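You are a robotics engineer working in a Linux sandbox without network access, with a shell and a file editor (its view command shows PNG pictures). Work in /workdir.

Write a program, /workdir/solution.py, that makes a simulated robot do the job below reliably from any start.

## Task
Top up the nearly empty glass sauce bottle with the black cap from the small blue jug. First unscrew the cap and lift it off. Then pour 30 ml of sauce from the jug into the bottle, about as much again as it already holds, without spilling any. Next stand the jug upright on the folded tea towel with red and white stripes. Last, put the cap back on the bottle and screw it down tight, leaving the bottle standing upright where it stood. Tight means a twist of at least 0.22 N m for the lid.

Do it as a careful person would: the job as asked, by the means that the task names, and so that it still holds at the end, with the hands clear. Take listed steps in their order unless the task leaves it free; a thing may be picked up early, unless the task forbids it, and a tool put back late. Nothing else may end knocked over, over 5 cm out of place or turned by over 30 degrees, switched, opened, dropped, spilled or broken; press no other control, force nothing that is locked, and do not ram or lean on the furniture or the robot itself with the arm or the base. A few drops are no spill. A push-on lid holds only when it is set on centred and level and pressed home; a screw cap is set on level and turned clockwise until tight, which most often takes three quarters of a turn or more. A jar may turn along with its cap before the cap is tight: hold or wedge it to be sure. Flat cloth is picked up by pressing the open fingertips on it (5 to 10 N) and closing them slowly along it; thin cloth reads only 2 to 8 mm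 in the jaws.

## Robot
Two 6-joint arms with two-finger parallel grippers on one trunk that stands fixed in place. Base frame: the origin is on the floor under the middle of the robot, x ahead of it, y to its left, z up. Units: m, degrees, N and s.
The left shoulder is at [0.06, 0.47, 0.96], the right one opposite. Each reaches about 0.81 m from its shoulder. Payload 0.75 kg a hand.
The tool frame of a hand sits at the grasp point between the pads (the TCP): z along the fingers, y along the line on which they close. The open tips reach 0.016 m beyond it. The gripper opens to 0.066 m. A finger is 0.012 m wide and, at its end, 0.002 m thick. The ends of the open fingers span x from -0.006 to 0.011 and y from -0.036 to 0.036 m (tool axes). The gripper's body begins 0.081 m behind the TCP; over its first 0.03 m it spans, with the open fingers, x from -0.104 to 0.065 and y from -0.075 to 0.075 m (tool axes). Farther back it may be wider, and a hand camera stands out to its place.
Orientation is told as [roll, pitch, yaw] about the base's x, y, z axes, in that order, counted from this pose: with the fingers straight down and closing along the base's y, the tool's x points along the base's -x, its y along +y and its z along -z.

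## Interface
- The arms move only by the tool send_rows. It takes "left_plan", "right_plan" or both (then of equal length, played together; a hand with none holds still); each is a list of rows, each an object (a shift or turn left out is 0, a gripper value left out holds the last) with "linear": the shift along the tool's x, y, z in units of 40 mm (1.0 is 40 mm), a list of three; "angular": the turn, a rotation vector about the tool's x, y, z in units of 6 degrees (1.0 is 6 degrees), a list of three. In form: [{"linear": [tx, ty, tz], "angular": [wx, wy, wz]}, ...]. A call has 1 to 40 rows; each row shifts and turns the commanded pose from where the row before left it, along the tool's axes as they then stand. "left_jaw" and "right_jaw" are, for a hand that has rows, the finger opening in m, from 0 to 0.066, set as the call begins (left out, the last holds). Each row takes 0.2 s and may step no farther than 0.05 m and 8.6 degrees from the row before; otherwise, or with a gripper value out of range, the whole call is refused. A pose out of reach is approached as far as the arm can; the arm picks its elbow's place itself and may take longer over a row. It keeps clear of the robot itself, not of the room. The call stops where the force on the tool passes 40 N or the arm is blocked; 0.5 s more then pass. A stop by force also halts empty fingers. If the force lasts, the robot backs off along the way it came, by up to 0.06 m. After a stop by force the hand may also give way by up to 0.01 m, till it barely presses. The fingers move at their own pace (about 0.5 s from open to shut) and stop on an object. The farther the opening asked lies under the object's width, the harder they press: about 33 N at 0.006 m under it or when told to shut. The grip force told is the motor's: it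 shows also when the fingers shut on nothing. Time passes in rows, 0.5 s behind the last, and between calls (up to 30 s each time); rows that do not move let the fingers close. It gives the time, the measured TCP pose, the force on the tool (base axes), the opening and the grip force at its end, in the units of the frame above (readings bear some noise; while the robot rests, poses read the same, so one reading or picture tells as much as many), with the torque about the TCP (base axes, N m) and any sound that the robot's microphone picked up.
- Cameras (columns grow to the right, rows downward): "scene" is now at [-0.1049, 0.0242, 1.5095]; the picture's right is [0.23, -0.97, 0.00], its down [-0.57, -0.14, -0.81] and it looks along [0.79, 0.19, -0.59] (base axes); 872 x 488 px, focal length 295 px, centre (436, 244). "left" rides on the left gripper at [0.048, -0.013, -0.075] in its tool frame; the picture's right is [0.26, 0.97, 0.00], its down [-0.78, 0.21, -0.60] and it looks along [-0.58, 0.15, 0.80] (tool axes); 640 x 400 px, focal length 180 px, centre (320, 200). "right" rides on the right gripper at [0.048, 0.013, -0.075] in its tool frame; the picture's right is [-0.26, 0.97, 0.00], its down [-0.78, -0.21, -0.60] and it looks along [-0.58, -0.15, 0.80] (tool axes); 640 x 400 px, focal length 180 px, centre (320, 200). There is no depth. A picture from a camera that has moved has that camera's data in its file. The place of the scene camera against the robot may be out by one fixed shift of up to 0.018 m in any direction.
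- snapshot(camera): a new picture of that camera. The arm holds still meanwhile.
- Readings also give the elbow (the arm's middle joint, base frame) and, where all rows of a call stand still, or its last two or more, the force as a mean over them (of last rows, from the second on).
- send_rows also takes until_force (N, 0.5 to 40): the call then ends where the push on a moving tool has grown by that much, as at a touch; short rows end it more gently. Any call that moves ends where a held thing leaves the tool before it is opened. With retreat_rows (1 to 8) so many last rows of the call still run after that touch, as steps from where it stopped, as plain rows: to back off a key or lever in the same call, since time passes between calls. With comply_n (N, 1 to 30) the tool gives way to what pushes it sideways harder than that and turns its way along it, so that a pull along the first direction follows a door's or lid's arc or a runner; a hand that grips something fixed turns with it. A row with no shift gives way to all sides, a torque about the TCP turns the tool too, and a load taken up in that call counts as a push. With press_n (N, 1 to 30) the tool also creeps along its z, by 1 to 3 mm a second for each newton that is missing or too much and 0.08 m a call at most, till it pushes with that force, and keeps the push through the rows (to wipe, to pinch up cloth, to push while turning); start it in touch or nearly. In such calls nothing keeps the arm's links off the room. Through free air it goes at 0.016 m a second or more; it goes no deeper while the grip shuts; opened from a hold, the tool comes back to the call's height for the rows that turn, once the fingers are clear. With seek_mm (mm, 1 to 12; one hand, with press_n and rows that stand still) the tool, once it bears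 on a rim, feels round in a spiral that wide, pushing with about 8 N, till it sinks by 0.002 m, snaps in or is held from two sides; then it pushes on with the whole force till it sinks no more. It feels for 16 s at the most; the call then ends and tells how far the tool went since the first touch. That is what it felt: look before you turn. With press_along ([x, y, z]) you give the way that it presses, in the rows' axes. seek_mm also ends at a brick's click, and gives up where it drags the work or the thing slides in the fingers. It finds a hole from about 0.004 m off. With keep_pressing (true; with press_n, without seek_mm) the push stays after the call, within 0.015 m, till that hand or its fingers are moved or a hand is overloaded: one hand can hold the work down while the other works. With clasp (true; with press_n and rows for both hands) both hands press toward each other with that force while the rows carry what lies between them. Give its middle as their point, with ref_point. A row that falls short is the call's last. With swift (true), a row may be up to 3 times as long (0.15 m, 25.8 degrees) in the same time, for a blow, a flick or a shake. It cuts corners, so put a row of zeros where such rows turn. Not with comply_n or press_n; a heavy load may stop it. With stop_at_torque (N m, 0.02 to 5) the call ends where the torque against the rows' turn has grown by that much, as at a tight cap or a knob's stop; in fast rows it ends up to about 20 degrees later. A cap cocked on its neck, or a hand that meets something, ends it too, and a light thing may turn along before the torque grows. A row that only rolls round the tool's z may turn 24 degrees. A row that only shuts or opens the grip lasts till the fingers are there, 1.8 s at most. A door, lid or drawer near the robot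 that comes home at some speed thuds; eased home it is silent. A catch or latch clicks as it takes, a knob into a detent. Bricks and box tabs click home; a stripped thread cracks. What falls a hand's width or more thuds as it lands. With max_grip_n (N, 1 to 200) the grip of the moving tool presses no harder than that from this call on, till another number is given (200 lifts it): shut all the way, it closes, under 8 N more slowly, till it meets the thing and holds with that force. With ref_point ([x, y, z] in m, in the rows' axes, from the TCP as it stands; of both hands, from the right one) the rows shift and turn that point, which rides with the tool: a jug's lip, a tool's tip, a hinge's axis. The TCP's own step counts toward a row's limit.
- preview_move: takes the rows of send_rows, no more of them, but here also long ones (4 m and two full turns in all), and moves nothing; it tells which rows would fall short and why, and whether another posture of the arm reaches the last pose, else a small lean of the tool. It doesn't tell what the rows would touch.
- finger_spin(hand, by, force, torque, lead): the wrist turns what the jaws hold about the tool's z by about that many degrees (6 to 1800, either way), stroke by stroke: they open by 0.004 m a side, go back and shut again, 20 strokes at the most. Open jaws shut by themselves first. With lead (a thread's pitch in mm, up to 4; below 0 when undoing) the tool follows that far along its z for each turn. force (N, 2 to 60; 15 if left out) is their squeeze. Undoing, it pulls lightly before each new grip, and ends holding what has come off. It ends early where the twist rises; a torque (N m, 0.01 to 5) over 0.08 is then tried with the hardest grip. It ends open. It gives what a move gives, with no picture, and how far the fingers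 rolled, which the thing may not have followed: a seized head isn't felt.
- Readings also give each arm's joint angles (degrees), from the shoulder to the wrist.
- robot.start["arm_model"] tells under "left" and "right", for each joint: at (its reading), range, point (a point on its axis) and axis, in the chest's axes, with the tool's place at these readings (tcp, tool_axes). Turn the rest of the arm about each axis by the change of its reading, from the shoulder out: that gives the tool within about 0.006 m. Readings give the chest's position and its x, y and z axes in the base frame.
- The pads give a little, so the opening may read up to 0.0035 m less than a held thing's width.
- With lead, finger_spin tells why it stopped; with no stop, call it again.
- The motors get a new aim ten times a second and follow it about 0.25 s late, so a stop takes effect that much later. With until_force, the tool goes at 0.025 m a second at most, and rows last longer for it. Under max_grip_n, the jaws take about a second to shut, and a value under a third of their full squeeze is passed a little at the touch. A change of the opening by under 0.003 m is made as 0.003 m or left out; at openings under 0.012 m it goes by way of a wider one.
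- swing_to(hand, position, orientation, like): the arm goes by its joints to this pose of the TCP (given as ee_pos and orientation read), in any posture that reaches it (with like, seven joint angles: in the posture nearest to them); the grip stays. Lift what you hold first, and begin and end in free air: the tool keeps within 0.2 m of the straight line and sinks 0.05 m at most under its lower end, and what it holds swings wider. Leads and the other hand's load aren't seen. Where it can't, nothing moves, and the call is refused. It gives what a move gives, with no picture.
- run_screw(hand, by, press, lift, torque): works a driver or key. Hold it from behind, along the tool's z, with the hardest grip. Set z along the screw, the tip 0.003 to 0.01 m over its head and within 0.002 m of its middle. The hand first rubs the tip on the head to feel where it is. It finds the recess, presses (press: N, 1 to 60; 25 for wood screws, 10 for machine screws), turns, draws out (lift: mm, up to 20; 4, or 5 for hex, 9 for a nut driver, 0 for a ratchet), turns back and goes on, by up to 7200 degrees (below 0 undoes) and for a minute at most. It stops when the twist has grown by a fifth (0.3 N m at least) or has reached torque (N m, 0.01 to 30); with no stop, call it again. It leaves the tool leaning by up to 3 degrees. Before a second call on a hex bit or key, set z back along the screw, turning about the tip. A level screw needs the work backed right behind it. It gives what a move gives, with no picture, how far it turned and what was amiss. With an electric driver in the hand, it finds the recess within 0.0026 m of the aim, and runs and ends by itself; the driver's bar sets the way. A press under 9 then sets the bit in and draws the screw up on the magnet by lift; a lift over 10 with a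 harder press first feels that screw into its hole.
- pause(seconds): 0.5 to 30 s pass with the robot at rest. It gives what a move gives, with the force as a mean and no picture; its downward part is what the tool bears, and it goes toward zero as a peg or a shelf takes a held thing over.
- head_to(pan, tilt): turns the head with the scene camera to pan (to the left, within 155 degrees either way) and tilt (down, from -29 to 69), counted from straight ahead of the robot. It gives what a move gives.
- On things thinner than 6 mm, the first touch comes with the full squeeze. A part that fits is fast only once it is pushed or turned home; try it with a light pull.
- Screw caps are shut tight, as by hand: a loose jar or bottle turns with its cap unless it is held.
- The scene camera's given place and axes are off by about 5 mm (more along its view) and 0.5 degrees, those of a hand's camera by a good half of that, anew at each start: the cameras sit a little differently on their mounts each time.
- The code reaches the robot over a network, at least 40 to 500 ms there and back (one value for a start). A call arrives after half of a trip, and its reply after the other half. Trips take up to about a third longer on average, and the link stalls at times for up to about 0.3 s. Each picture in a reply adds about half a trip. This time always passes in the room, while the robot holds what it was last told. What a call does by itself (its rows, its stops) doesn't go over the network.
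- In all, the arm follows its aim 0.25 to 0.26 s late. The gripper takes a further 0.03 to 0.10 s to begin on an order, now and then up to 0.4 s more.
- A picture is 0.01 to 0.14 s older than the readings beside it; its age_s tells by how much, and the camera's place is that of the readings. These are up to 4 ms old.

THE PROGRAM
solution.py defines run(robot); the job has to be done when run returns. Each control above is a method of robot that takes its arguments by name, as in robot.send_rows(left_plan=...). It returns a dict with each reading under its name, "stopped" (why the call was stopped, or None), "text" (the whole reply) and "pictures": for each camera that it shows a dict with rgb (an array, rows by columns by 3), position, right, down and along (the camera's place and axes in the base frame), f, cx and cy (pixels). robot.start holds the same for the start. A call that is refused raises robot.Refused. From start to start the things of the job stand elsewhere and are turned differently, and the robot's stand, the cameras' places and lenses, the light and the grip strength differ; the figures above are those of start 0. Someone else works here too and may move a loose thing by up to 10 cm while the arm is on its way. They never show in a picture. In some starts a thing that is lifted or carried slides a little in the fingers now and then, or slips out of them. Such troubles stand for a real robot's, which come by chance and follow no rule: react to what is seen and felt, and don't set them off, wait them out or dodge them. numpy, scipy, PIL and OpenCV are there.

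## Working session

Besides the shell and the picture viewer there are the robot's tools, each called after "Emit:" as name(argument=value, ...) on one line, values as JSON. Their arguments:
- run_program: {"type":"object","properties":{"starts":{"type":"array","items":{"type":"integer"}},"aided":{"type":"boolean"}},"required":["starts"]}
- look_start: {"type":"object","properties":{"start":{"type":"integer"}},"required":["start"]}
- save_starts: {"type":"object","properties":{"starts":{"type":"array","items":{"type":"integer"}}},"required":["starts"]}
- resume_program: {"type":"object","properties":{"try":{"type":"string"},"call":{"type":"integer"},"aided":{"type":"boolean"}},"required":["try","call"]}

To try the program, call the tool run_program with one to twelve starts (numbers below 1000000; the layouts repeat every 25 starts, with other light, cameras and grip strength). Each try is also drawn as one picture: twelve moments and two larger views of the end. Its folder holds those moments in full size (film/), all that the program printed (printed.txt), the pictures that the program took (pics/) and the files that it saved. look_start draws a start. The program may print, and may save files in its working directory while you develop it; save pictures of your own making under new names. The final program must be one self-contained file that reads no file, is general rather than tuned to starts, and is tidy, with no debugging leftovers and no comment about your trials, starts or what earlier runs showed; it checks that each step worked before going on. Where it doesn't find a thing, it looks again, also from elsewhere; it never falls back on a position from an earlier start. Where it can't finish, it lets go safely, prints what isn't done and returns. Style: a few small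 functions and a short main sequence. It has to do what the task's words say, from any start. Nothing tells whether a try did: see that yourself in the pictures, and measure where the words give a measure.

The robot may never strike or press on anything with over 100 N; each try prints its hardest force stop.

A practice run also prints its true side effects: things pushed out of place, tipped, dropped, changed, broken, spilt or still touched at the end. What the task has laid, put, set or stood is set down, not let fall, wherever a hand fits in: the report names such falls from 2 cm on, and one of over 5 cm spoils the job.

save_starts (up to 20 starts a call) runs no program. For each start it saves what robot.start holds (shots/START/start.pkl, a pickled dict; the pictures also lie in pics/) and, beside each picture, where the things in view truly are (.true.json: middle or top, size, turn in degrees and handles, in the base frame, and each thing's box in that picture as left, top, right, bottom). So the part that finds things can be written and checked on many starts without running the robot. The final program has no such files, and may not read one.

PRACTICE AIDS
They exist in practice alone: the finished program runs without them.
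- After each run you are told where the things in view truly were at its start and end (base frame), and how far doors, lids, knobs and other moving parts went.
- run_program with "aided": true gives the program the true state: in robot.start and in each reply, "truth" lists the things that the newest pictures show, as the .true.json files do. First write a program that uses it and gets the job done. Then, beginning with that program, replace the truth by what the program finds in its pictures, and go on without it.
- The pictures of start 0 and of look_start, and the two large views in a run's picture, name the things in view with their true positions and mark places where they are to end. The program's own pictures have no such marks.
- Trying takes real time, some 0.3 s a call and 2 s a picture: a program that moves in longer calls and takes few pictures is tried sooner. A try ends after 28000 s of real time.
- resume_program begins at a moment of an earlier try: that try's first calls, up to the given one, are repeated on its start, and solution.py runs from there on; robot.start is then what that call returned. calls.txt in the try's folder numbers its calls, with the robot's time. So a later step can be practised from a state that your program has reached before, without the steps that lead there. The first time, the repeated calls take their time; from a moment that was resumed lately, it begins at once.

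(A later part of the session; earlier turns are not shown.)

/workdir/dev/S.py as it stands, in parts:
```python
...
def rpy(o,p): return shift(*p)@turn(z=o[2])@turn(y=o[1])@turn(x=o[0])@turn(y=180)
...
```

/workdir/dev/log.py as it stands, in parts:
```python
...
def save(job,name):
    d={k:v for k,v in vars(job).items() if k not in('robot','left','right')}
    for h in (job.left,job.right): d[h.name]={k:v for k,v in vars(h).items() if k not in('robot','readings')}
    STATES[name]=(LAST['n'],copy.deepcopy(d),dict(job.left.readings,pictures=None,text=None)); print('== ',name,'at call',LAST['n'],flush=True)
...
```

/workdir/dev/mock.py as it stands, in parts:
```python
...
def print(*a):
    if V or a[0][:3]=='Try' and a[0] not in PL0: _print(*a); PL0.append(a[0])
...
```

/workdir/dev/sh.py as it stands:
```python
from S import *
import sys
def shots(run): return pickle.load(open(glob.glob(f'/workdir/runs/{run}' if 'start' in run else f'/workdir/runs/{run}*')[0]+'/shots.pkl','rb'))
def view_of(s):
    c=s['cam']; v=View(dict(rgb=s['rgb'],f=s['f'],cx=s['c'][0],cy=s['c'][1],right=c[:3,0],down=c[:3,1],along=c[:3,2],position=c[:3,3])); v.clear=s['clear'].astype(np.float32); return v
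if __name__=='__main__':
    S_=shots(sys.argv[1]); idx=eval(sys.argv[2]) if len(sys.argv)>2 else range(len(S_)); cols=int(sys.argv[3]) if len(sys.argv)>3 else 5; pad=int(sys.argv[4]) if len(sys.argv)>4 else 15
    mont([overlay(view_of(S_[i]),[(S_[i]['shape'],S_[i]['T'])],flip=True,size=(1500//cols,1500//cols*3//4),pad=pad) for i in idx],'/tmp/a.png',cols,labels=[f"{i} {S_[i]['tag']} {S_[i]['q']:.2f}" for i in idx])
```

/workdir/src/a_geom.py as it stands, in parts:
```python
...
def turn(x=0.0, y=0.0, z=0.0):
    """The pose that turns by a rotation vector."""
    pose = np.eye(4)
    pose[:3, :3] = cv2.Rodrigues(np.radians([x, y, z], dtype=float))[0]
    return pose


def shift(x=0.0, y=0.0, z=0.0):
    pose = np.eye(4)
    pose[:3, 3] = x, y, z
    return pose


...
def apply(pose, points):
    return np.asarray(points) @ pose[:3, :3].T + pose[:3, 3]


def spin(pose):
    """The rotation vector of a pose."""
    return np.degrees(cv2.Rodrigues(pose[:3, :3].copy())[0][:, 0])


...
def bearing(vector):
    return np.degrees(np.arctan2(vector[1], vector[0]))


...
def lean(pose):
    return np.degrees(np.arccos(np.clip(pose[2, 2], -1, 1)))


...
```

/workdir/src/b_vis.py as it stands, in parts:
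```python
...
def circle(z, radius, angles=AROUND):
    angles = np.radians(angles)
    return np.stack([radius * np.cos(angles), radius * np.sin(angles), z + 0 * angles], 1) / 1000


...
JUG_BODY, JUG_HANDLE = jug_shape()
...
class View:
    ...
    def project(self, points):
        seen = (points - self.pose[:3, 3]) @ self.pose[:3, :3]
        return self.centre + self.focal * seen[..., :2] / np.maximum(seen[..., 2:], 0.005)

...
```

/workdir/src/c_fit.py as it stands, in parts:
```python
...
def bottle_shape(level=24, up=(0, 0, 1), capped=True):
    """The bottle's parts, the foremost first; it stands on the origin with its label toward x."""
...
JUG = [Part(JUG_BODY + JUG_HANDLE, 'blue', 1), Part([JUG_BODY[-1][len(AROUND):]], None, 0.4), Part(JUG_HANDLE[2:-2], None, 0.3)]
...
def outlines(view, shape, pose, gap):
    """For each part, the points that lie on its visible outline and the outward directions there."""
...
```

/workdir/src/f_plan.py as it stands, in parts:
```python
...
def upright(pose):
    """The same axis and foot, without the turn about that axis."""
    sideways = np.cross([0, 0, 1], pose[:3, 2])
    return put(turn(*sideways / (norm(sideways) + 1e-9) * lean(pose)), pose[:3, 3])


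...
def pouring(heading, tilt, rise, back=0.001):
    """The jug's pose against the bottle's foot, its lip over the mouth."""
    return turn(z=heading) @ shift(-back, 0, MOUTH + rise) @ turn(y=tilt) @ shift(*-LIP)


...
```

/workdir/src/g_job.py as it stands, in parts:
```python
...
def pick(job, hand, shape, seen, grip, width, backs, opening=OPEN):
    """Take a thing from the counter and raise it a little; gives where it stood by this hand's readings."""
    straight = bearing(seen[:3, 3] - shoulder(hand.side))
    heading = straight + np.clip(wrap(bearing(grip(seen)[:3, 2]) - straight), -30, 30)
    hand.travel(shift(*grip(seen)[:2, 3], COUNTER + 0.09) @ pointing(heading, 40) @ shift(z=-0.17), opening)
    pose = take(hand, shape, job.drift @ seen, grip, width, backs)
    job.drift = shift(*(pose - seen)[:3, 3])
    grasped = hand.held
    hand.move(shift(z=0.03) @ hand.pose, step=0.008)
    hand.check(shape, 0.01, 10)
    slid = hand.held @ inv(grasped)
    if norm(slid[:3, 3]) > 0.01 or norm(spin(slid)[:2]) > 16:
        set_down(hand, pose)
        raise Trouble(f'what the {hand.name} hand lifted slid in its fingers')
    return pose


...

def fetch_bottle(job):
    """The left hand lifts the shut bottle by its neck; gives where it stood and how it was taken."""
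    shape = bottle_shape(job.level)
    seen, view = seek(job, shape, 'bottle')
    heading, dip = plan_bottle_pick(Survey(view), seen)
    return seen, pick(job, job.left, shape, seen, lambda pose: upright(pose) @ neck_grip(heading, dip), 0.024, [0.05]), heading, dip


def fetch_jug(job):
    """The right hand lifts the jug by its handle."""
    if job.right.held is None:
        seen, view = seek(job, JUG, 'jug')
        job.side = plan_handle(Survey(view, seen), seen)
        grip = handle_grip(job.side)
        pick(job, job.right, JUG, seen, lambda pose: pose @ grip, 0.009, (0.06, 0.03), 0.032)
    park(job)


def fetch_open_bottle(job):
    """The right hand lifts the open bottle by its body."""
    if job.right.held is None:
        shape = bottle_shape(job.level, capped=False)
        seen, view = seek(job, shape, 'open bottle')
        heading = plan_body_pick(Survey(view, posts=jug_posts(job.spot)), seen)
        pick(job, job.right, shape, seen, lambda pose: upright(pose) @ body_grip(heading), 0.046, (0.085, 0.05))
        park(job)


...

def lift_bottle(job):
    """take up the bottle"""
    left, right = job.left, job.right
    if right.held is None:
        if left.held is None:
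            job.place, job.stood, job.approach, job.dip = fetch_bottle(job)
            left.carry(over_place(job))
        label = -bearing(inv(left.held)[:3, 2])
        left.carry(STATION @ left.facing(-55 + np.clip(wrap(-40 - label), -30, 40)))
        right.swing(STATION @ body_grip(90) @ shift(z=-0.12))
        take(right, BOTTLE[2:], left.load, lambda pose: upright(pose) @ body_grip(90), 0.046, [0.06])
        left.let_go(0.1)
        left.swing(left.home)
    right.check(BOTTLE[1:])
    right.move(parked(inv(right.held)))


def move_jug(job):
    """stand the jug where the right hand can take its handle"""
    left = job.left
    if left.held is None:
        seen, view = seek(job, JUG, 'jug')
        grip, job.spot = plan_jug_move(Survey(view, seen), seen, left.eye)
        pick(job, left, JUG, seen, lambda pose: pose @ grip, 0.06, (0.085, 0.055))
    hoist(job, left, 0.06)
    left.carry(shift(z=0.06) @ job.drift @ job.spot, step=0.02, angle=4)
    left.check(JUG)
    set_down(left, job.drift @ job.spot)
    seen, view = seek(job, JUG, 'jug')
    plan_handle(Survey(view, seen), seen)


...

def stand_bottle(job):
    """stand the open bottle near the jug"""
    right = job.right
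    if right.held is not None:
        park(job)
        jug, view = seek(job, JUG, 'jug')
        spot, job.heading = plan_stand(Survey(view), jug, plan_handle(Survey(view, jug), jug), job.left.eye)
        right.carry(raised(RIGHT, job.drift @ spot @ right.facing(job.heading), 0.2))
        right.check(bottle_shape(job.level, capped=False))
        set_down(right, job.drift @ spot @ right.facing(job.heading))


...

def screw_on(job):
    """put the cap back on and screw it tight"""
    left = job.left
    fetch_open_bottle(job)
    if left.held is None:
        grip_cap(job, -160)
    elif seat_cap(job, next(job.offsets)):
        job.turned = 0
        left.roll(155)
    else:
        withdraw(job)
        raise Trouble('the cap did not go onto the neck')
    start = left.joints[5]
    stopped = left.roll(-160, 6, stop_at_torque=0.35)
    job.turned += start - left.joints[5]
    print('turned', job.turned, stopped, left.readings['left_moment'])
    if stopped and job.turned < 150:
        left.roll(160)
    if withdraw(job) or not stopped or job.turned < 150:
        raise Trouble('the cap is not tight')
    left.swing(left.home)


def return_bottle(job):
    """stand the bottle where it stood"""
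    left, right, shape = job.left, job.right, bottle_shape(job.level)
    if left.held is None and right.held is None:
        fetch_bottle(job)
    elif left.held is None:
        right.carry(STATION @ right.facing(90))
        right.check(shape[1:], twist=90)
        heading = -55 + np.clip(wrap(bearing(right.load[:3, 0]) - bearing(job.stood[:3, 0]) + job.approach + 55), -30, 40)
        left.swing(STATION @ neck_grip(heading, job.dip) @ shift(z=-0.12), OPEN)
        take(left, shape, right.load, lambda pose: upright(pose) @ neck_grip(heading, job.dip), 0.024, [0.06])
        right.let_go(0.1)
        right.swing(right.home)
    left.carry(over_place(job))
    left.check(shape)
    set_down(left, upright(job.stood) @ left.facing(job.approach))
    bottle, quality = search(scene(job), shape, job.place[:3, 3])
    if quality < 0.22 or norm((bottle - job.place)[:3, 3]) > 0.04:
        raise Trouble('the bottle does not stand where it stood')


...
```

View /tmp/b.png

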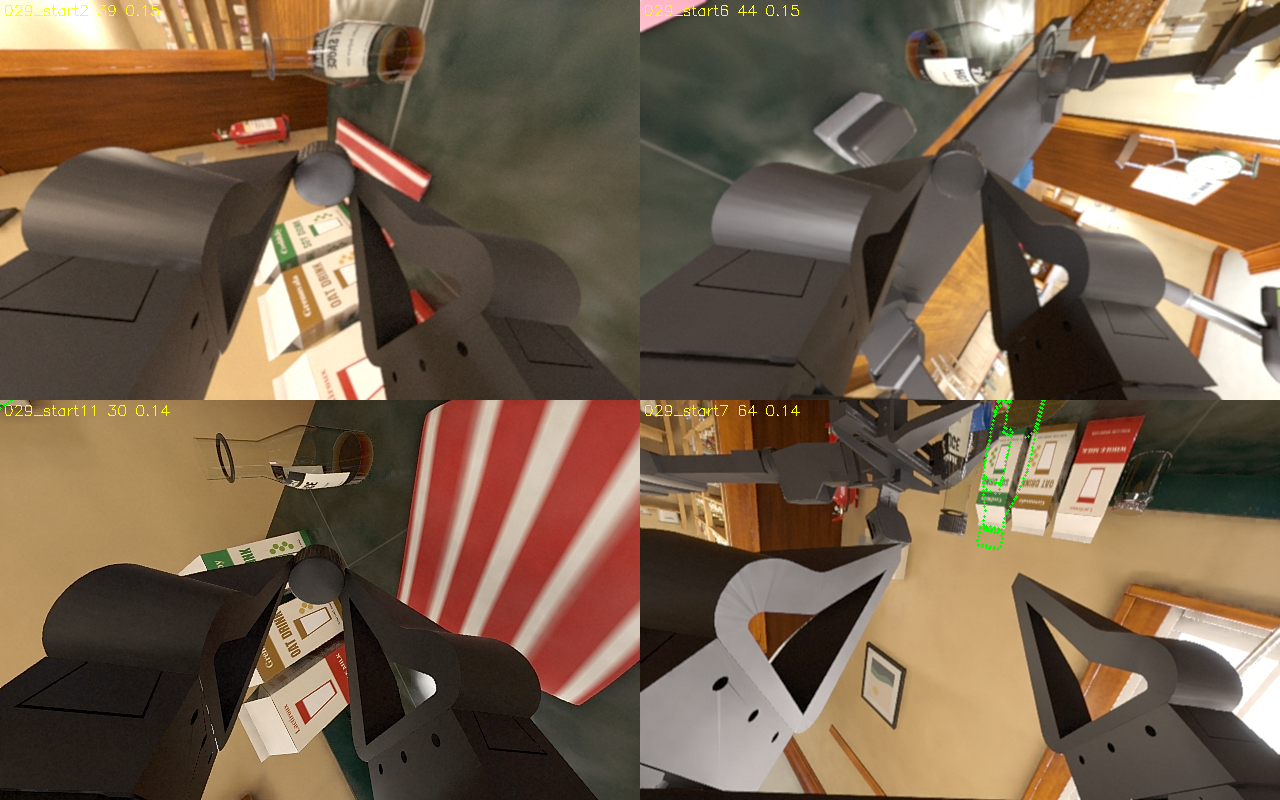

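```bash
cd /workdir; awk '{printf "%s %s r%s s%s | ", $1,$2,$3,$4; if (NR%3==0) print ""}' runs/029_start7/times.txt | sed -E 's/\/follow\/send//g; s/lift_bottle/LB/g; s/move_jug/MJ/g; s/unscrew/UN/g; s/stand_bottle/SB/g; s/fetch_jug/fj/g; s/fetch_bottle/fb/g; s/screw_on/SO/g; s/fetch_open_bottle/fo/g; s/return_bottle/RB/g; s/set_down/sd/g; s/pour\/trickle/T/g; s/carry\/move/cm/g' | head -102
```

```text
1 LB/fb/seek/outlooks/scene r1.5 s0.0 | 2 LB/fb/travel/swing r16.6 s11.8 | 3 LB/fb/travel/swing r4.0 s2.3 | 
4 LB/fb/look r1.0 s-14.1 | 5 LB/fb/move r10.3 s7.9 | 6 LB/fb/move r3.2 s1.7 | 
7 LB/fb/move r2.7 s1.7 | 8 LB/fb/look r1.2 s-25.4 | 9 LB/fb/move r9.9 s6.8 | 
10 LB/fb/move r4.1 s1.7 | 11 LB/fb/move r3.3 s1.9 | 12 LB/fb/move r3.0 s1.7 | 
13 LB/fb/grip/grip/send r4.3 s2.0 | 14 LB/fb/move r6.3 s2.9 | 15 LB/fb/move r3.9 s1.7 | 
16 LB/fb/check/look r1.5 s-44.1 | 17 LB/cm r15.6 s7.0 | 18 LB/cm r4.9 s1.7 | 
19 LB/cm r4.0 s1.7 | 20 LB/cm r8.1 s3.3 | 21 LB/cm r4.4 s1.7 | 
22 LB/swing r14.9 s6.7 | 23 LB/look r2.0 s-66.2 | 24 LB/move r9.8 s4.8 | 
25 LB/look r1.2 s-71.0 | 26 LB/move r13.2 s6.0 | 27 LB/move r4.4 s1.7 | 
28 LB/grip/grip/send r4.0 s1.7 | 29 LB/let_go/grip/grip/send r2.8 s1.7 | 30 LB/let_go/move r8.4 s3.6 | 
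31 LB/swing r17.6 s6.3 | 32 LB/check/look r1.6 s-92.0 | 33 LB/move r17.4 s8.1 | 
34 MJ/seek/outlooks/scene r1.7 s-100.1 | 35 MJ/travel/swing r74.4 s35.4 | 36 MJ/travel/swing r5.6 s2.4 | 
37 MJ/look r1.0 s-137.9 | 38 MJ/move r12.1 s5.7 | 39 MJ/move r3.8 s1.7 | 
40 MJ/move r3.3 s1.7 | 41 MJ/move r3.1 s1.7 | 42 MJ/look r1.2 s-148.7 | 
43 MJ/move r8.1 s4.3 | 44 MJ/move r4.5 s1.9 | 45 MJ/move r4.2 s1.8 | 
46 MJ/look r1.1 s-156.7 | 47 MJ/move r9.2 s4.3 | 48 MJ/move r3.7 s1.7 | 
49 MJ/grip/grip/send r4.6 s1.7 | 50 MJ/move r7.5 s2.7 | 51 MJ/move r4.8 s1.7 | 
52 MJ/move r4.0 s1.8 | 53 MJ/check/look r1.1 s-170.6 | 54 MJ/hoist/cm r9.4 s4.2 | 
55 MJ/cm r11.5 s4.1 | 56 MJ/cm r4.5 s1.8 | 57 MJ/check/look r1.1 s-180.7 | 
58 MJ/sd/move r7.7 s3.3 | 59 MJ/sd/move r4.9 s1.7 | 60 MJ/sd r2.6 s1.0 | 
61 MJ/sd r2.4 s0.9 | 62 MJ/sd r2.4 s0.8 | 63 MJ/sd r2.7 s1.0 | 
64 MJ/sd r2.6 s0.9 | 65 MJ/sd r2.4 s0.9 | 66 MJ/sd r2.6 s0.9 | 
67 MJ/sd r2.5 s0.9 | 68 MJ/sd r2.6 s0.9 | 69 MJ/sd r3.2 s0.9 | 
70 MJ/sd r4.6 s1.7 | 71 MJ/sd/let_go/grip/grip/send r15.6 s1.7 | 72 MJ/sd/let_go/move r28.1 s3.0 | 
73 MJ/sd/travel/swing r26.4 s2.7 | 74 MJ/sd/travel/swing r70.6 s6.9 | 75 MJ/seek/outlooks/scene r5.7 s-210.8 | 
76 UN/grip_cap/swing r132.3 s14.5 | 77 UN/grip_cap/swing r16.3 s1.9 | 78 UN/grip_cap/offer/cm r56.2 s5.9 | 
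79 UN/grip_cap/offer/cm r14.3 s1.7 | 80 UN/grip_cap/offer/cm r18.7 s3.1 | 81 UN/grip_cap/offer/check/look r5.6 s-237.9 | 
82 UN/grip_cap/look r18.6 s-237.9 | 83 UN/grip_cap/move r45.7 s8.0 | 84 UN/grip_cap/move r19.3 s1.7 | 
85 UN/grip_cap/look r1.1 s-247.6 | 86 UN/grip_cap/move r48.5 s5.4 | 87 UN/grip_cap/move r16.3 s1.7 | 
88 UN/grip_cap/look r1.1 s-254.7 | 89 UN/grip_cap/move r28.7 s4.1 | 90 UN/grip_cap/grip/grip/send r16.3 s1.7 | 
91 UN/grip_cap/check/look r0.9 s-260.5 | 92 UN/roll/send r71.7 s9.2 | 93 UN/withdraw r20.3 s2.7 | 
94 UN/withdraw/move r28.7 s3.1 | 95 UN/swing r63.5 s8.8 | 96 UN/swing r20.4 s1.9 | 
97 UN/cm r29.7 s3.1 | 98 UN/move r48.7 s5.9 | 99 UN/move r14.8 s1.7 | 
100 SB/seek/outlooks/scene r4.4 s-296.9 | 101 SB/cm r140.9 s17.6 | 102 SB/cm r15.7 s1.8 | 
103 SB/check/look r5.3 s-316.3 | 104 SB/sd/move r41.9 s5.8 | 105 SB/sd/move r15.4 s1.7 | 
106 SB/sd r8.8 s0.9 | 107 SB/sd r9.9 s0.9 | 108 SB/sd r6.5 s0.9 | 
109 SB/sd r5.5 s0.9 | 110 SB/sd r8.0 s0.9 | 111 SB/sd r7.3 s0.9 | 
112 SB/sd r7.3 s0.9 | 113 SB/sd r8.8 s1.0 | 114 SB/sd r8.7 s0.9 | 
115 SB/sd r5.6 s0.9 | 116 SB/sd r15.5 s1.7 | 117 SB/sd/let_go/grip/grip/send r10.2 s1.7 | 
118 SB/sd/let_go/move r20.5 s2.9 | 119 SB/sd/travel/swing r28.9 s4.7 | 120 SB/sd/travel/swing r58.1 s7.2 | 
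121 pour/fj/seek/outlooks/scene r1.3 s-351.1 | 122 pour/fj/travel/swing r87.3 s10.7 | 123 pour/fj/travel/swing r21.9 s2.3 | 
124 pour/fj/look r1.0 s-364.1 | 125 pour/fj/move r59.4 s6.9 | 126 pour/fj/move r14.0 s1.7 | 
127 pour/fj/look r1.0 s-372.7 | 128 pour/fj/move r48.3 s5.0 | 129 pour/fj/look r1.1 s-377.7 | 
130 pour/fj/move r36.7 s3.6 | 131 pour/fj/move r8.6 s1.8 | 132 pour/fj/grip/grip/send r8.0 s1.7 | 
133 pour/fj/move r6.6 s2.7 | 134 pour/fj/move r4.6 s1.7 | 135 pour/fj/check/look r1.4 s-389.2 | 
136 pour/fj/park/hoist/cm r16.4 s7.4 | 137 pour/fj/park/move r13.4 s5.4 | 138 pour/fj/park/move r3.9 s1.7 | 
139 pour/seek/outlooks/scene r1.6 s-403.7 | 140 pour/watch/travel/swing r40.2 s15.9 | 141 pour/watch/travel/swing r6.5 s2.6 | 
142 pour/watch/travel/swing r6.6 s2.5 | 143 pour/watch/look r1.6 s-424.7 | 144 pour/watch/move r13.1 s5.8 | 
145 pour/watch/look r1.4 s-430.5 | 146 pour/cm r18.9 s7.2 | 147 pour/cm r4.5 s1.7 | 
148 pour/cm r3.6 s1.7 | 149 pour/cm r7.1 s2.7 | 150 pour/cm r4.9 s1.7 | 
151 T/look r1.2 s-445.5 | 152 T/cm r16.3 s7.2 | 153 T/cm r4.3 s1.7 | 
154 T r3.1 s1.2 | 155 T/look r1.1 s-455.6 | 156 T/cm r7.8 s3.5 | 
157 T/cm r4.6 s1.7 | 158 T/cm r4.5 s1.7 | 159 T r2.6 s1.2 | 
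160 T/look r1.2 s-463.7 | 161 T/cm r9.3 s3.6 | 162 T/cm r4.4 s1.8 | 
163 T/cm r3.9 s1.7 | 164 T r3.1 s1.2 | 165 T/look r1.2 s-472.0 | 
166 T/cm r8.3 s3.2 | 167 T/cm r4.3 s1.9 | 168 T r2.6 s1.1 | 
169 T/look r1.3 s-478.2 | 170 T/cm r8.0 s3.4 | 171 T r2.8 s1.2 | 
172 T/look r1.1 s-482.8 | 173 T/cm r11.5 s3.0 | 174 T r7.0 s1.2 | 
175 T/look r2.3 s-487.0 | 176 T/cm r19.6 s3.4 | 177 T/cm r10.7 s1.7 | 
178 T r7.4 s1.2 | 179 T/look r2.1 s-493.3 | 180 T/cm r20.4 s3.3 | 
181 T/cm r16.2 s1.8 | 182 T/cm r16.0 s1.7 | 183 T r9.3 s1.2 | 
184 T/look r2.9 s-501.3 | 185 T/cm r24.8 s3.1 | 186 T r15.3 s1.2 | 
187 T/look r4.0 s-505.6 | 188 T/cm r38.5 s3.1 | 189 T r16.7 s1.2 | 
190 T/look r4.2 s-509.9 | 191 T/cm r37.2 s3.3 | 192 T/cm r20.9 s1.8 | 
193 T/cm r18.2 s1.7 | 194 T/cm r25.2 s1.7 | 195 T r24.1 s2.2 | 
196 T/look r2.7 s-520.6 | 197 T/cm r31.6 s3.5 | 198 T/cm r17.0 s1.8 | 
199 T/cm r15.6 s1.7 | 200 T/cm r15.2 s1.7 | 201 T r19.6 s2.2 | 
202 T/look r4.4 s-531.5 | 203 T/cm r32.2 s3.1 | 204 T/cm r21.7 s1.8 | 
205 T r25.2 s2.2 | 206 T/look r2.8 s-538.6 | 207 T/cm r28.3 s3.2 | 
208 T r20.8 s2.2 | 209 T/look r3.0 s-544.0 | 210 T/cm r34.4 s3.2 | 
211 T r25.9 s2.2 | 212 T/look r3.4 s-549.4 | 213 T/cm r37.0 s3.0 | 
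214 T/cm r22.7 s1.6 | 215 T r26.9 s2.3 | 216 T/look r3.4 s-556.3 | 
217 pour/cm r37.2 s3.2 | 218 pour r16.6 s1.7 | 219 pour/cm r31.7 s4.5 | 
220 pour/cm r4.6 s1.7 | 221 pour/park/move r14.2 s5.3 | 222 pour/park/move r4.1 s1.8 | 
223 pour/park/move r3.9 s1.7 | 224 pour/park/move r4.0 s1.7 | 225 pour/travel/swing r6.3 s2.5 | 
226 pour/travel/swing r24.4 s8.7 | 227 pour/travel/swing r7.5 s2.5 | 228 rest_jug/seek/outlooks/scene r1.4 s-591.6 | 
229 rest_jug/check/look r16.1 s-591.6 | 230 rest_jug/cm r19.1 s15.2 | 231 rest_jug/cm r3.8 s1.7 | 
232 rest_jug/cm r4.2 s1.7 | 233 rest_jug/sd/move r10.1 s3.3 | 234 rest_jug/sd r2.9 s1.0 | 
235 rest_jug/sd r3.0 s0.9 | 236 rest_jug/sd r2.5 s0.9 | 237 rest_jug/sd r2.5 s0.9 | 
238 rest_jug/sd r2.5 s0.9 | 239 rest_jug/sd r2.4 s0.9 | 240 rest_jug/sd r2.2 s0.9 | 
241 rest_jug/sd r2.4 s0.9 | 242 rest_jug/sd r2.5 s0.9 | 243 rest_jug/sd r2.6 s0.9 | 
244 rest_jug/sd r2.4 s0.9 | 245 rest_jug/sd r8.1 s1.7 | 246 rest_jug/sd/let_go/grip/grip/send r3.7 s1.8 | 
247 rest_jug/sd/let_go/move r6.2 s2.9 | 248 rest_jug/sd/travel/swing r6.5 s2.9 | 249 rest_jug/sd/travel/swing r26.2 s8.5 | 
250 rest_jug/scene r2.0 s-641.3 | 251 SO/fo/seek/outlooks/scene r5.6 s-641.3 | 252 SO/fo/travel/swing r29.6 s13.9 | 
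253 SO/fo/travel/swing r5.7 s2.4 | 254 SO/fo/look r2.6 s-657.6 | 255 SO/fo/move r25.4 s8.6 | 
256 SO/fo/move r8.7 s1.7 | 257 SO/fo/move r4.9 s1.7 | 258 SO/fo/move r4.9 s1.7 | 
259 SO/fo/look r1.8 s-671.3 | 260 SO/fo/move r24.1 s7.0 | 261 SO/fo/move r10.7 s1.7 | 
262 SO/fo/move r16.8 s1.9 | 263 SO/fo/move r14.3 s1.8 | 264 SO/fo/look r2.8 s-683.7 | 
265 SO/fo/move r40.4 s5.6 | 266 SO/fo/move r32.3 s1.7 | 267 SO/fo/move r41.3 s1.7 | 
268 SO/fo/grip/grip/send r34.6 s1.7 | 269 SO/fo/move r52.3 s2.7 | 270 SO/fo/move r36.0 s1.7 | 
271 SO/fo/check/look r10.4 s-698.8 | 272 SO/fo/park/hoist/cm r103.9 s7.8 | 273 SO/fo/park/hoist/cm r19.5 s1.7 | 
274 SO/fo/park/hoist/cm r26.2 s1.7 | 275 SO/fo/park/move r63.4 s5.0 | 276 SO/fo/park/move r22.8 s1.7 | 
277 SO/seat_cap/swing r62.7 s5.7 | 278 SO/seat_cap/offer/cm r75.7 s5.9 | 279 SO/seat_cap/offer/cm r22.8 s1.7 | 
280 SO/seat_cap/offer/cm r18.4 s1.7 | 281 SO/seat_cap/offer/cm r33.3 s3.1 | 282 SO/seat_cap/offer/cm r20.5 s1.7 | 
283 SO/seat_cap/offer/check/look r2.0 s-736.5 | 284 SO/seat_cap/move r48.9 s4.6 | 285 SO/seat_cap/move r17.9 s1.7 | 
286 SO/seat_cap/look r6.0 s-742.8 | 287 SO/seat_cap/move r48.1 s7.0 | 288 SO/seat_cap/look r6.2 s-749.8 | 
289 SO/seat_cap/move r21.1 s3.5 | 290 SO/seat_cap/look r7.1 s-753.3 | 291 SO/seat_cap/move r24.5 s3.3 | 
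292 SO/seat_cap/move r11.2 s1.8 | 293 SO/seat_cap/move r14.9 s1.6 | 294 SO/seat_cap/move r11.4 s1.8 | 
295 SO/seat_cap/feel r26.1 s3.3 | 296 SO/seat_cap/feel r64.9 s7.9 | 297 SO/roll/send r32.8 s4.1 | 
298 SO/roll/send r68.6 s8.9 | 299 SO/roll/send r12.2 s1.9 | 300 SO/withdraw r23.4 s2.7 | 
301 SO/withdraw r11.3 s1.8 | 302 SO/withdraw/let_go/grip/grip/send r14.9 s2.1 | 303 SO/withdraw/let_go/move r15.4 s2.9 | 
304 recover/let_go/grip/grip/send r8.2 s1.5 | 305 recover/travel/swing r54.5 s8.7 | 306 recover/travel/swing r15.2 s2.1 | 
```

```bash
cd /workdir; cat > dev/x2.py <<'E'
from sh import *
S_=shots('029_start7'); B=S_[28]['T']; g=lambda s,n:[t for t in s['truth'] if t['name']==n][0]
print('bottle',B[:3,3],lean(B),bearing(B[:3,0]), 'cam',apply(inv(B),S_[28]['cam'][:3,3]))
P=np.vstack(JUG_BODY+JUG_HANDLE); C=(P.min(0)+P.max(0))/2; print('centre',C,P.min(0),P.max(0))
for i in range(29,45):
    s=S_[i]; J=s['T']; j,b=g(s,'cream jug'),g(s,'hot sauce bottle'); U=inv(upright(B))@J
    h=bearing(U[:3,0]); est=apply(turn(z=-h),apply(U,C)); tr=apply(turn(z=-j['yaw']-180),np.array(j['centre'])-b['centre']+[0,0,.084])
    r=s['readings']; tool=rpy(r['right_orientation'],r['right_ee_pos'])
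    print(i,round(h,1),j['yaw']-180,round(lean(U),1),j['tilt'],(est*1000).round(1),(tr*1000).round(1),'hd',(apply(turn(z=-j['yaw']-180),np.array(j['handles'][0])-j['centre'])*1000).round(),r['right_joint angles'],r['right_ft_force'])
E
python3 dev/x2.py; for s in 2 6; do grep -B2 -A1 '^Try' runs/029_start$s/printed.txt | cut -c1-170 | head -24; done
```

```text
bottle [0.4587 0.0183 0.928 ] 2.0142388708971346 -137.23836641508922 cam [-0.172  -0.0524  0.2078]
centre [-0.0181  0.      0.0504] [-0.0749 -0.0373  0.    ] [0.0386 0.0373 0.1008]
29 -29.2 -36.0 24.8 20 [-100.6    8.7  218.8] [-103.8  -13.6  215. ] hd [-45.   1.  31.] [69.1, 19.6, 0.0, 66.3, -21.2, 35.4, 12.0] [-1.0, -1.2, -3.2]
30 -30.2 -37.0 22.5 22 [-71.2  -0.3 188.6] [-72.2 -15.6 183. ] hd [-45.  -2.  32.] [66.7, 16.5, 0.0, 81.4, -45.1, 19.4, 37.3] [1.8, 3.0, -7.0]
31 -30.4 -37.0 26.0 26 [-74.4  -1.2 165.5] [-74.2 -14.6 163. ] hd [-42.  -1.  35.] [65.6, 17.1, 0.0, 83.0, -39.4, 16.3, 35.6] [-2.0, -7.8, -7.8]
32 -30.1 -36.0 30.5 30 [-76.    0.4 171.4] [-75.2 -13.9 169. ] hd [-39.  -0.  38.] [64.3, 16.4, 0.0, 82.0, -23.3, 15.9, 23.4] [3.3, 3.5, -7.1]
33 -30.1 -36.0 33.8 33 [-74.1  -0.4 176.9] [-73.8 -14.1 174. ] hd [-37.  -1.  41.] [63.1, 15.9, 0.0, 81.3, -12.1, 16.2, 14.9] [4.9, 9.1, -3.2]
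34 -30.1 -36.0 37.7 37 [-74.9  -0.9 178.3] [-74.6 -14.7 175. ] hd [-34.  -1.  43.] [62.0, 15.6, 0.0, 81.0, -1.3, 16.5, 7.3] [1.7, 5.9, -7.5]
35 -30.0 -35.0 41.0 40 [-75.3  -1.5 182.2] [-74.9 -13.4 179. ] hd [-33.   0.  45.] [61.1, 15.5, 0.0, 80.1, 7.3, 17.5, 1.3] [-1.7, 0.3, -9.7]
36 -29.9 -35.0 44.4 43 [-76.6  -2.3 187. ] [-76.3 -13.1 184. ] hd [-29.   0.  46.] [60.2, 15.5, 0.0, 79.0, 14.8, 19.2, -3.2] [-4.8, -8.3, -11.9]
37 -30.0 -35.0 48.2 47 [-76.5  -0.3 191.4] [-76.6 -10.9 188. ] hd [-27.  -0.  48.] [59.1, 15.7, 0.0, 77.9, 22.4, 20.1, -7.3] [-2.1, -1.9, -2.6]
38 -30.5 -35.0 51.2 50 [-74.7   0.4 195.2] [-75.2 -11.2 192. ] hd [-24.  -0.  50.] [58.0, 15.7, 0.0, 77.1, 28.2, 21.7, -10.6] [-0.2, -2.2, -6.0]
39 -30.0 -34.0 55.0 53 [-73.8   1.6 199.1] [-74.6  -9.3 196. ] hd [-21.  -1.  51.] [56.6, 15.7, 0.0, 76.6, 36.2, 23.5, -15.4] [-4.9, -6.4, -9.9]
40 -29.0 -33.0 57.3 56 [-74.4   3.6 204.7] [-75.5  -8.5 202. ] hd [-19.  -0.  52.] [55.8, 15.5, 0.0, 76.2, 41.7, 24.6, -18.3] [8.3, 12.3, 1.2]
41 -29.6 -33.0 60.4 59 [-72.8  -0.1 206.9] [-73.9 -11.  204. ] hd [-16.   0.  53.] [54.4, 15.5, 0.0, 75.8, 46.2, 27.2, -20.0] [-5.9, -5.5, -7.6]
42 -29.4 -33.0 62.9 62 [-72.8   1.3 208.9] [-74.5 -10.2 206. ] hd [-13.  -0.  53.] [53.6, 15.9, 0.0, 75.0, 49.3, 28.6, -20.7] [-2.7, 0.1, -4.2]
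43 -29.1 -32.0 65.5 65 [-70.8   2.  213. ] [-72.4  -8.7 210. ] hd [-11.   0.  54.] [52.6, 16.0, 0.0, 74.5, 53.2, 29.9, -22.0] [2.9, 3.7, 0.9]
44 -29.3 -32.0 67.9 67 [-69.1   1.1 216.3] [-71.  -9. 214.] hd [-8. -0. 54.] [51.7, 16.1, 0.0, 74.0, 55.5, 31.3, -21.9] [-1.7, -2.5, -5.4]
[53] #12 move_jug/check q0.29 [ 6  9 -5] [ 2  0 -1] 
[66] move_jug/set_down/let_go left grip 0.066 hot s[ 359 -354 1223]y-46.0t3 cream[501 100 965]y-177.0t0 lid[ 357 -351 1302]y-46.0t3
Trying to stand the jug where the right hand can take its handle: what the left hand lifted slid in its fingers.
==  move_jug at call 69
--
[187] #39 pour/trickle q0.15 [0 0 0] [0 0 0] 
[187] #40 pour/trickle q0.15 [0 0 0] [0 0 0] 
Trying to pour 30 ml into the bottle: the left hand does not see its thing where it should be.
==  pour at call 193
--
[202] #45 pour/trickle q0.15 [0 0 0] [0 0 0] 
[202] #46 pour/trickle q0.15 [0 0 0] [0 0 0] 
Trying to pour 30 ml into the bottle: the left hand does not see its thing where it should be.
==  pour at call 208
--
[217] #50 pour/trickle q0.15 [0 0 0] [0 0 0] 
[217] #51 pour/trickle q0.15 [0 0 0] [0 0 0] 
Trying to pour 30 ml into the bottle: the left hand does not see its thing where it should be.
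==  pour at call 224
--
[237] #56 pour/trickle q0.15 [0 0 0] [0 0 0] 
[237] #57 pour/trickle q0.15 [0 0 0] [0 0 0] 
Trying to pour 30 ml into the bottle: the left hand does not see its thing where it should be.
==  pour at call 246
[13] #4 lift_bottle/fetch_bottle/check q0.22 [  8 -12   0] [-1 -1  2] 
[26] lift_bottle/fetch_bottle/set_down/let_go left grip 0.0656 hot s[534 159 999]y-133.0t0 cream[388 109 965]y-27.0t0 lid[ 533  159 1079]y-133.0t0
Trying to take up the bottle: what the left hand lifted slid in its fingers.
==  lift_bottle at call 29
--
[42] #9 lift_bottle/fetch_bottle/check q0.22 [ 3 -4  4] [ 5  2 17] 
[54] lift_bottle/fetch_bottle/set_down/let_go left grip 0.066 hot s[535 152 999]y-132.0t0 cream[388 109 965]y-27.0t0 lid[ 535  152 1078]y-132.0t0
Trying to take up the bottle: what the left hand lifted slid in its fingers.
==  lift_bottle at call 57
--
[71] #13 lift_bottle/fetch_bottle/check q0.21 [5 2 1] [ 2 -2 -1] 
[71] #14 lift_bottle/fetch_bottle/check q0.21 [ 4 -6  4] [2 1 4] 
Trying to take up the bottle: the left hand does not see its thing where it should be.
==  lift_bottle at call 71
--
[205] #44 pour/trickle q0.15 [0 0 0] [0 0 0] 
[205] #45 pour/trickle q0.15 [0 0 0] [0 0 0] 
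Trying to pour 30 ml into the bottle: the left hand does not see its thing where it should be.
==  pour at call 212
--
[225] #50 pour/trickle q0.15 [0 0 0] [0 0 0] 
[225] #51 pour/trickle q0.15 [0 0 0] [0 0 0] 
Trying to pour 30 ml into the bottle: the left hand does not see its thing where it should be.
==  pour at call 232
```

```bash
cd /workdir; cat > dev/x3.py <<'E'
from sh import *
ims=[]
for run,i,side in (('029_start7',25,1),('029_start6',40,-1)):
    s=shots(run)[i]; v=view_of(s); im=(255*(s['rgb']/255)**.7).astype(np.uint8).copy()
    for _,P,_ in outlines(v,JUG,s['T'],4):
        for u in v.project(P): cv2.circle(im,tuple(u.astype(int)),1,(0,255,0),-1)
    for tilt,c in ((35,(255,255,0)),(55,(255,0,255))):
        B=s['T']@inv(pouring(0,tilt,.02,-.005))
        for _,P,_ in outlines(v,bottle_shape(capped=False),B,4):
            for u in v.project(P): cv2.circle(im,tuple(u.astype(int)),1,c,-1)
    print(apply(inv(s['T']),s['cam'][:3,3])); ims.append(im)
Image.fromarray(np.hstack(ims)).save('/tmp/a.png')
E
python3 dev/x3.py; ls runs/029_start7/film runs/029_start2/film runs/029_start11/film runs/029_start6/film; ls runs/029_start7/pics | head
```

```text
[-0.0778 -0.0903  0.0378]
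[-0.059   0.0869  0.0615]
runs/029_start11/film:
00_0s.png
01_30s.png
02_70s.png
03_103s.png
04_159s.png
05_222s.png
06_282s.png
07_380s.png
08_485s.png
09_582s.png
10_741s.png
11_823s.png

runs/029_start2/film:
00_0s.png
01_38s.png
02_75s.png
03_110s.png
04_193s.png
05_263s.png
06_390s.png
07_469s.png
08_585s.png
09_765s.png
10_850s.png
11_933s.png

runs/029_start6/film:
00_0s.png
01_50s.png
02_86s.png
03_139s.png
04_191s.png
05_291s.png
06_439s.png
07_546s.png
08_715s.png
09_819s.png
10_949s.png
11_1069s.png

runs/029_start7/film:
00_0s.png
01_44s.png
02_92s.png
03_163s.png
04_225s.png
05_314s.png
06_404s.png
07_560s.png
08_678s.png
09_794s.png
10_946s.png
11_1017s.png
000_left.json
000_left.png
000_right.json
000_right.png
000_scene.json
000_scene.png
001_scene.json
001_scene.png
005_left.json
005_left.png
```

View /tmp/a.png

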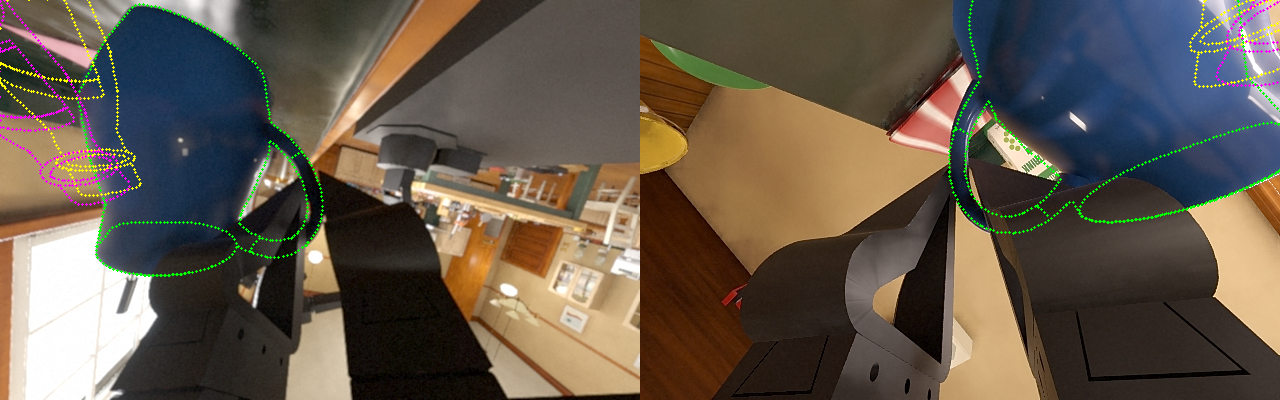

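```bash
cd /workdir; python3 -c "
from PIL import Image
fs=['7/film/07_560s','2/film/08_585s','2/film/09_765s','6/film/08_715s','6/film/09_819s','11/film/09_582s']
W=Image.new('RGB',(1500,900))
for k,f in enumerate(fs):
    im=Image.open('runs/029_start'+f+'.png'); print(im.size); W.paste(im.crop((330,110,630,380)).resize((500,450),Image.BICUBIC),(k%3*500,k//3*450))
W.save('/tmp/a.png')"
```

```text
(640, 400)
(640, 400)
(640, 400)
(640, 400)
(640, 400)
(640, 400)
```

View /tmp/a.png

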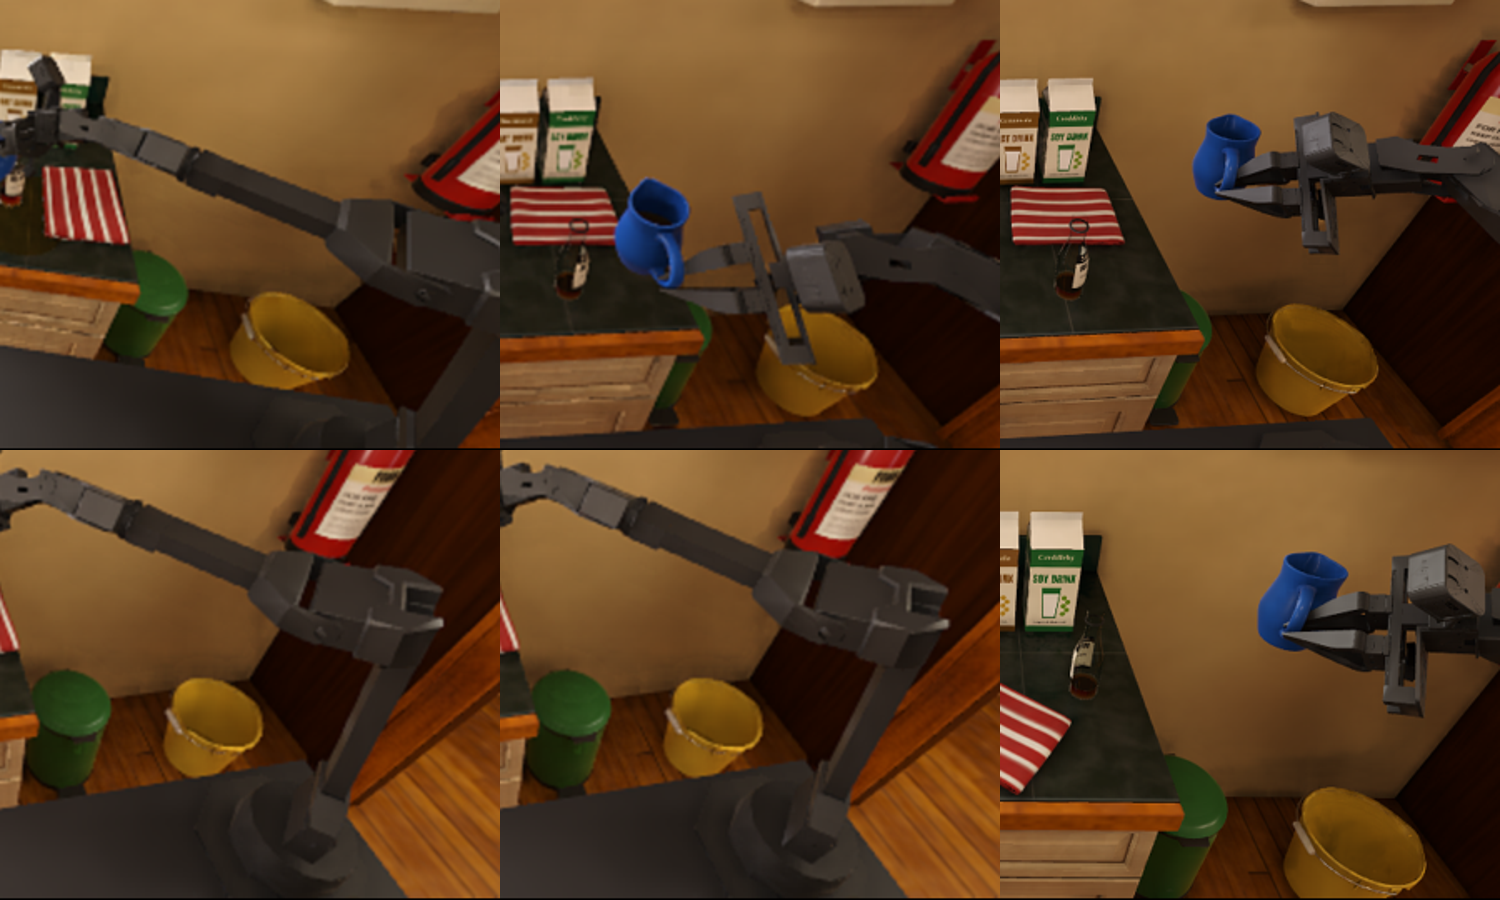

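```bash
cd /workdir; cat > dev/x2.py <<'E'
from sh import *
S_=shots('029_start7'); B=S_[28]['T']; g=lambda s,n:[t for t in s['truth'] if t['name']==n][0]
r=S_[25]['readings']; held=inv(rpy(r['right_orientation'],r['right_ee_pos']))@S_[25]['T']; C=np.array([-.0181,0,.0504]); SRC=[.030,0,.1]
for i in range(29,45):
    s=S_[i]; J=s['T']; j,b=g(s,'cream jug'),g(s,'hot sauce bottle'); r=s['readings']; R=rpy(r['right_orientation'],r['right_ee_pos'])@held
    T=shift(*j['centre'])@turn(z=j['yaw']+180)@turn(y=j['tilt'])@shift(*-C); f=lambda v:(apply(turn(z=34),v)*1000).round(1)
    print(i,'src true',f(apply(T,SRC)-[.452,.024,1.083]),'R-true: centre',f(apply(R,C)-j['centre']),'src',f(apply(R,SRC)-apply(T,SRC)),'L-true centre',f(apply(J,C)-j['centre']),'rot',spin(inv(T)@R).round(1),spin(inv(T)@J).round(1))
print('mouth L-true',f(apply(B,[0,0,.168])-[.452,.024,1.083]),'foot',f(B[:3,3]-[.452,.024,.915]),spin(B@turn(z=135)))
E
python3 dev/x2.py; python3 -c "
from PIL import Image
Image.open('runs/029_start7/film/07_560s.png').crop((200,60,460,260)).resize((1040,800),Image.BICUBIC).save('/tmp/a.png')"
```

```text
29 src true [-42.1 -12.2  77.2] R-true: centre [ 1.6  0.9 -0.6] src [0.3 7.7 1.7] L-true centre [ 4.5 10.8 13.2] rot [-1.8 -2.1  6.3] [-10.7   1.3   6.3]
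30 src true [ -9.8 -15.1  43. ] R-true: centre [ 1.8  0.  -0.1] src [-0.2 -0.   4. ] L-true centre [ 4.1  7.1 16.1] rot [ 6.  -3.8  6.4] [-2.3 -1.4  6.1]
31 src true [ -9.9 -14.1  18.5] R-true: centre [ 2.5  0.6 -0.9] src [1.  1.9 3.1] L-true centre [ 3.7  5.  12.9] rot [ 4.6 -3.5  6.7] [-3.  -1.9  5.7]
32 src true [ -9.2 -13.5  19.9] R-true: centre [ 1.6  0.8 -1.6] src [0.7 2.5 1.6] L-true centre [ 2.7  6.7 12.7] rot [ 4.  -2.6  6.3] [-3.  -1.5  4.9]
33 src true [ -7.  -13.8  21.4] R-true: centre [ 2.2  0.8 -1.5] src [1.6 3.2 1.4] L-true centre [ 3.   6.4 13.3] rot [ 3.5 -2.4  6.6] [-3.5 -1.1  4.7]
34 src true [ -6.9 -14.4  17.7] R-true: centre [ 2.1  1.  -1.5] src [1.5 4.1 1.8] L-true centre [ 3.1  6.4 13.6] rot [ 2.7 -2.6  6.8] [-3.9 -1.3  4.4]
35 src true [ -6.4 -13.3  18.1] R-true: centre [ 1.3  1.4 -2. ] src [0.9 4.1 1.2] L-true centre [ 2.5  5.6 13.5] rot [ 2.7 -2.5  6.2] [-3.3 -0.9  3.5]
36 src true [ -7.5 -13.   19.5] R-true: centre [ 1.2  1.2 -2.4] src [1.  4.6 0.5] L-true centre [ 2.6  4.4 13.2] rot [ 2.  -2.3  6.3] [-4.  -0.6  3.4]
37 src true [ -7.7 -10.8  18.6] R-true: centre [ 1.2  0.8 -2.1] src [1.2 4.5 0.9] L-true centre [ 2.7  4.3 13.6] rot [ 1.9 -2.3  6.5] [-3.7 -0.7  3.1]
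38 src true [ -6.5 -11.   19. ] R-true: centre [ 1.4  1.6 -2.6] src [1.5 5.8 0.6] L-true centre [ 2.9  6.1 13.5] rot [ 1.4 -2.5  6.6] [-3.7 -0.8  2.5]
39 src true [-6.  -9.3 19.4] R-true: centre [ 0.9  0.9 -2.8] src [ 1.   5.2 -0.4] L-true centre [ 2.8  6.1 13.4] rot [ 1.3 -1.8  6.6] [-3.4 -0.   2. ]
40 src true [-7.4 -8.7 21.9] R-true: centre [ 0.8  1.2 -3. ] src [ 1.   5.2 -0.4] L-true centre [ 2.7  7.5 13. ] rot [ 1.8 -2.   6.8] [-2.  -0.6  1.8]
41 src true [ -6.4 -11.2  20.3] R-true: centre [ 0.6  1.2 -2.9] src [ 0.8  6.  -0.5] L-true centre [ 2.7  7.2 13.3] rot [ 0.7 -1.8  6.6] [-2.7 -0.6  1.3]
42 src true [ -7.9 -10.3  18.8] R-true: centre [ 1.   1.3 -3.4] src [ 1.5  6.5 -0.5] L-true centre [ 3.1  7.4 13.3] rot [ 0.2 -2.2  6.6] [-3.  -1.   1.2]
43 src true [-6.8 -8.9 19.4] R-true: centre [ 0.5  1.4 -3. ] src [1.2 6.  0.2] L-true centre [ 2.7  7.8 13.5] rot [ 0.9 -2.5  6.6] [-2.  -1.4  0.7]
44 src true [-6.3 -9.2 21.1] R-true: centre [ 0.6  1.1 -3.9] src [ 1.3  5.8 -1.2] L-true centre [ 3.   7.6 12.8] rot [ 0.7 -2.2  6.4] [-2.5 -1.   0.5]
mouth L-true [ 2.9  0.3 12.9] foot [ 8.7 -1.  13. ] [-1.4194 -1.4293 -2.239 ]
```

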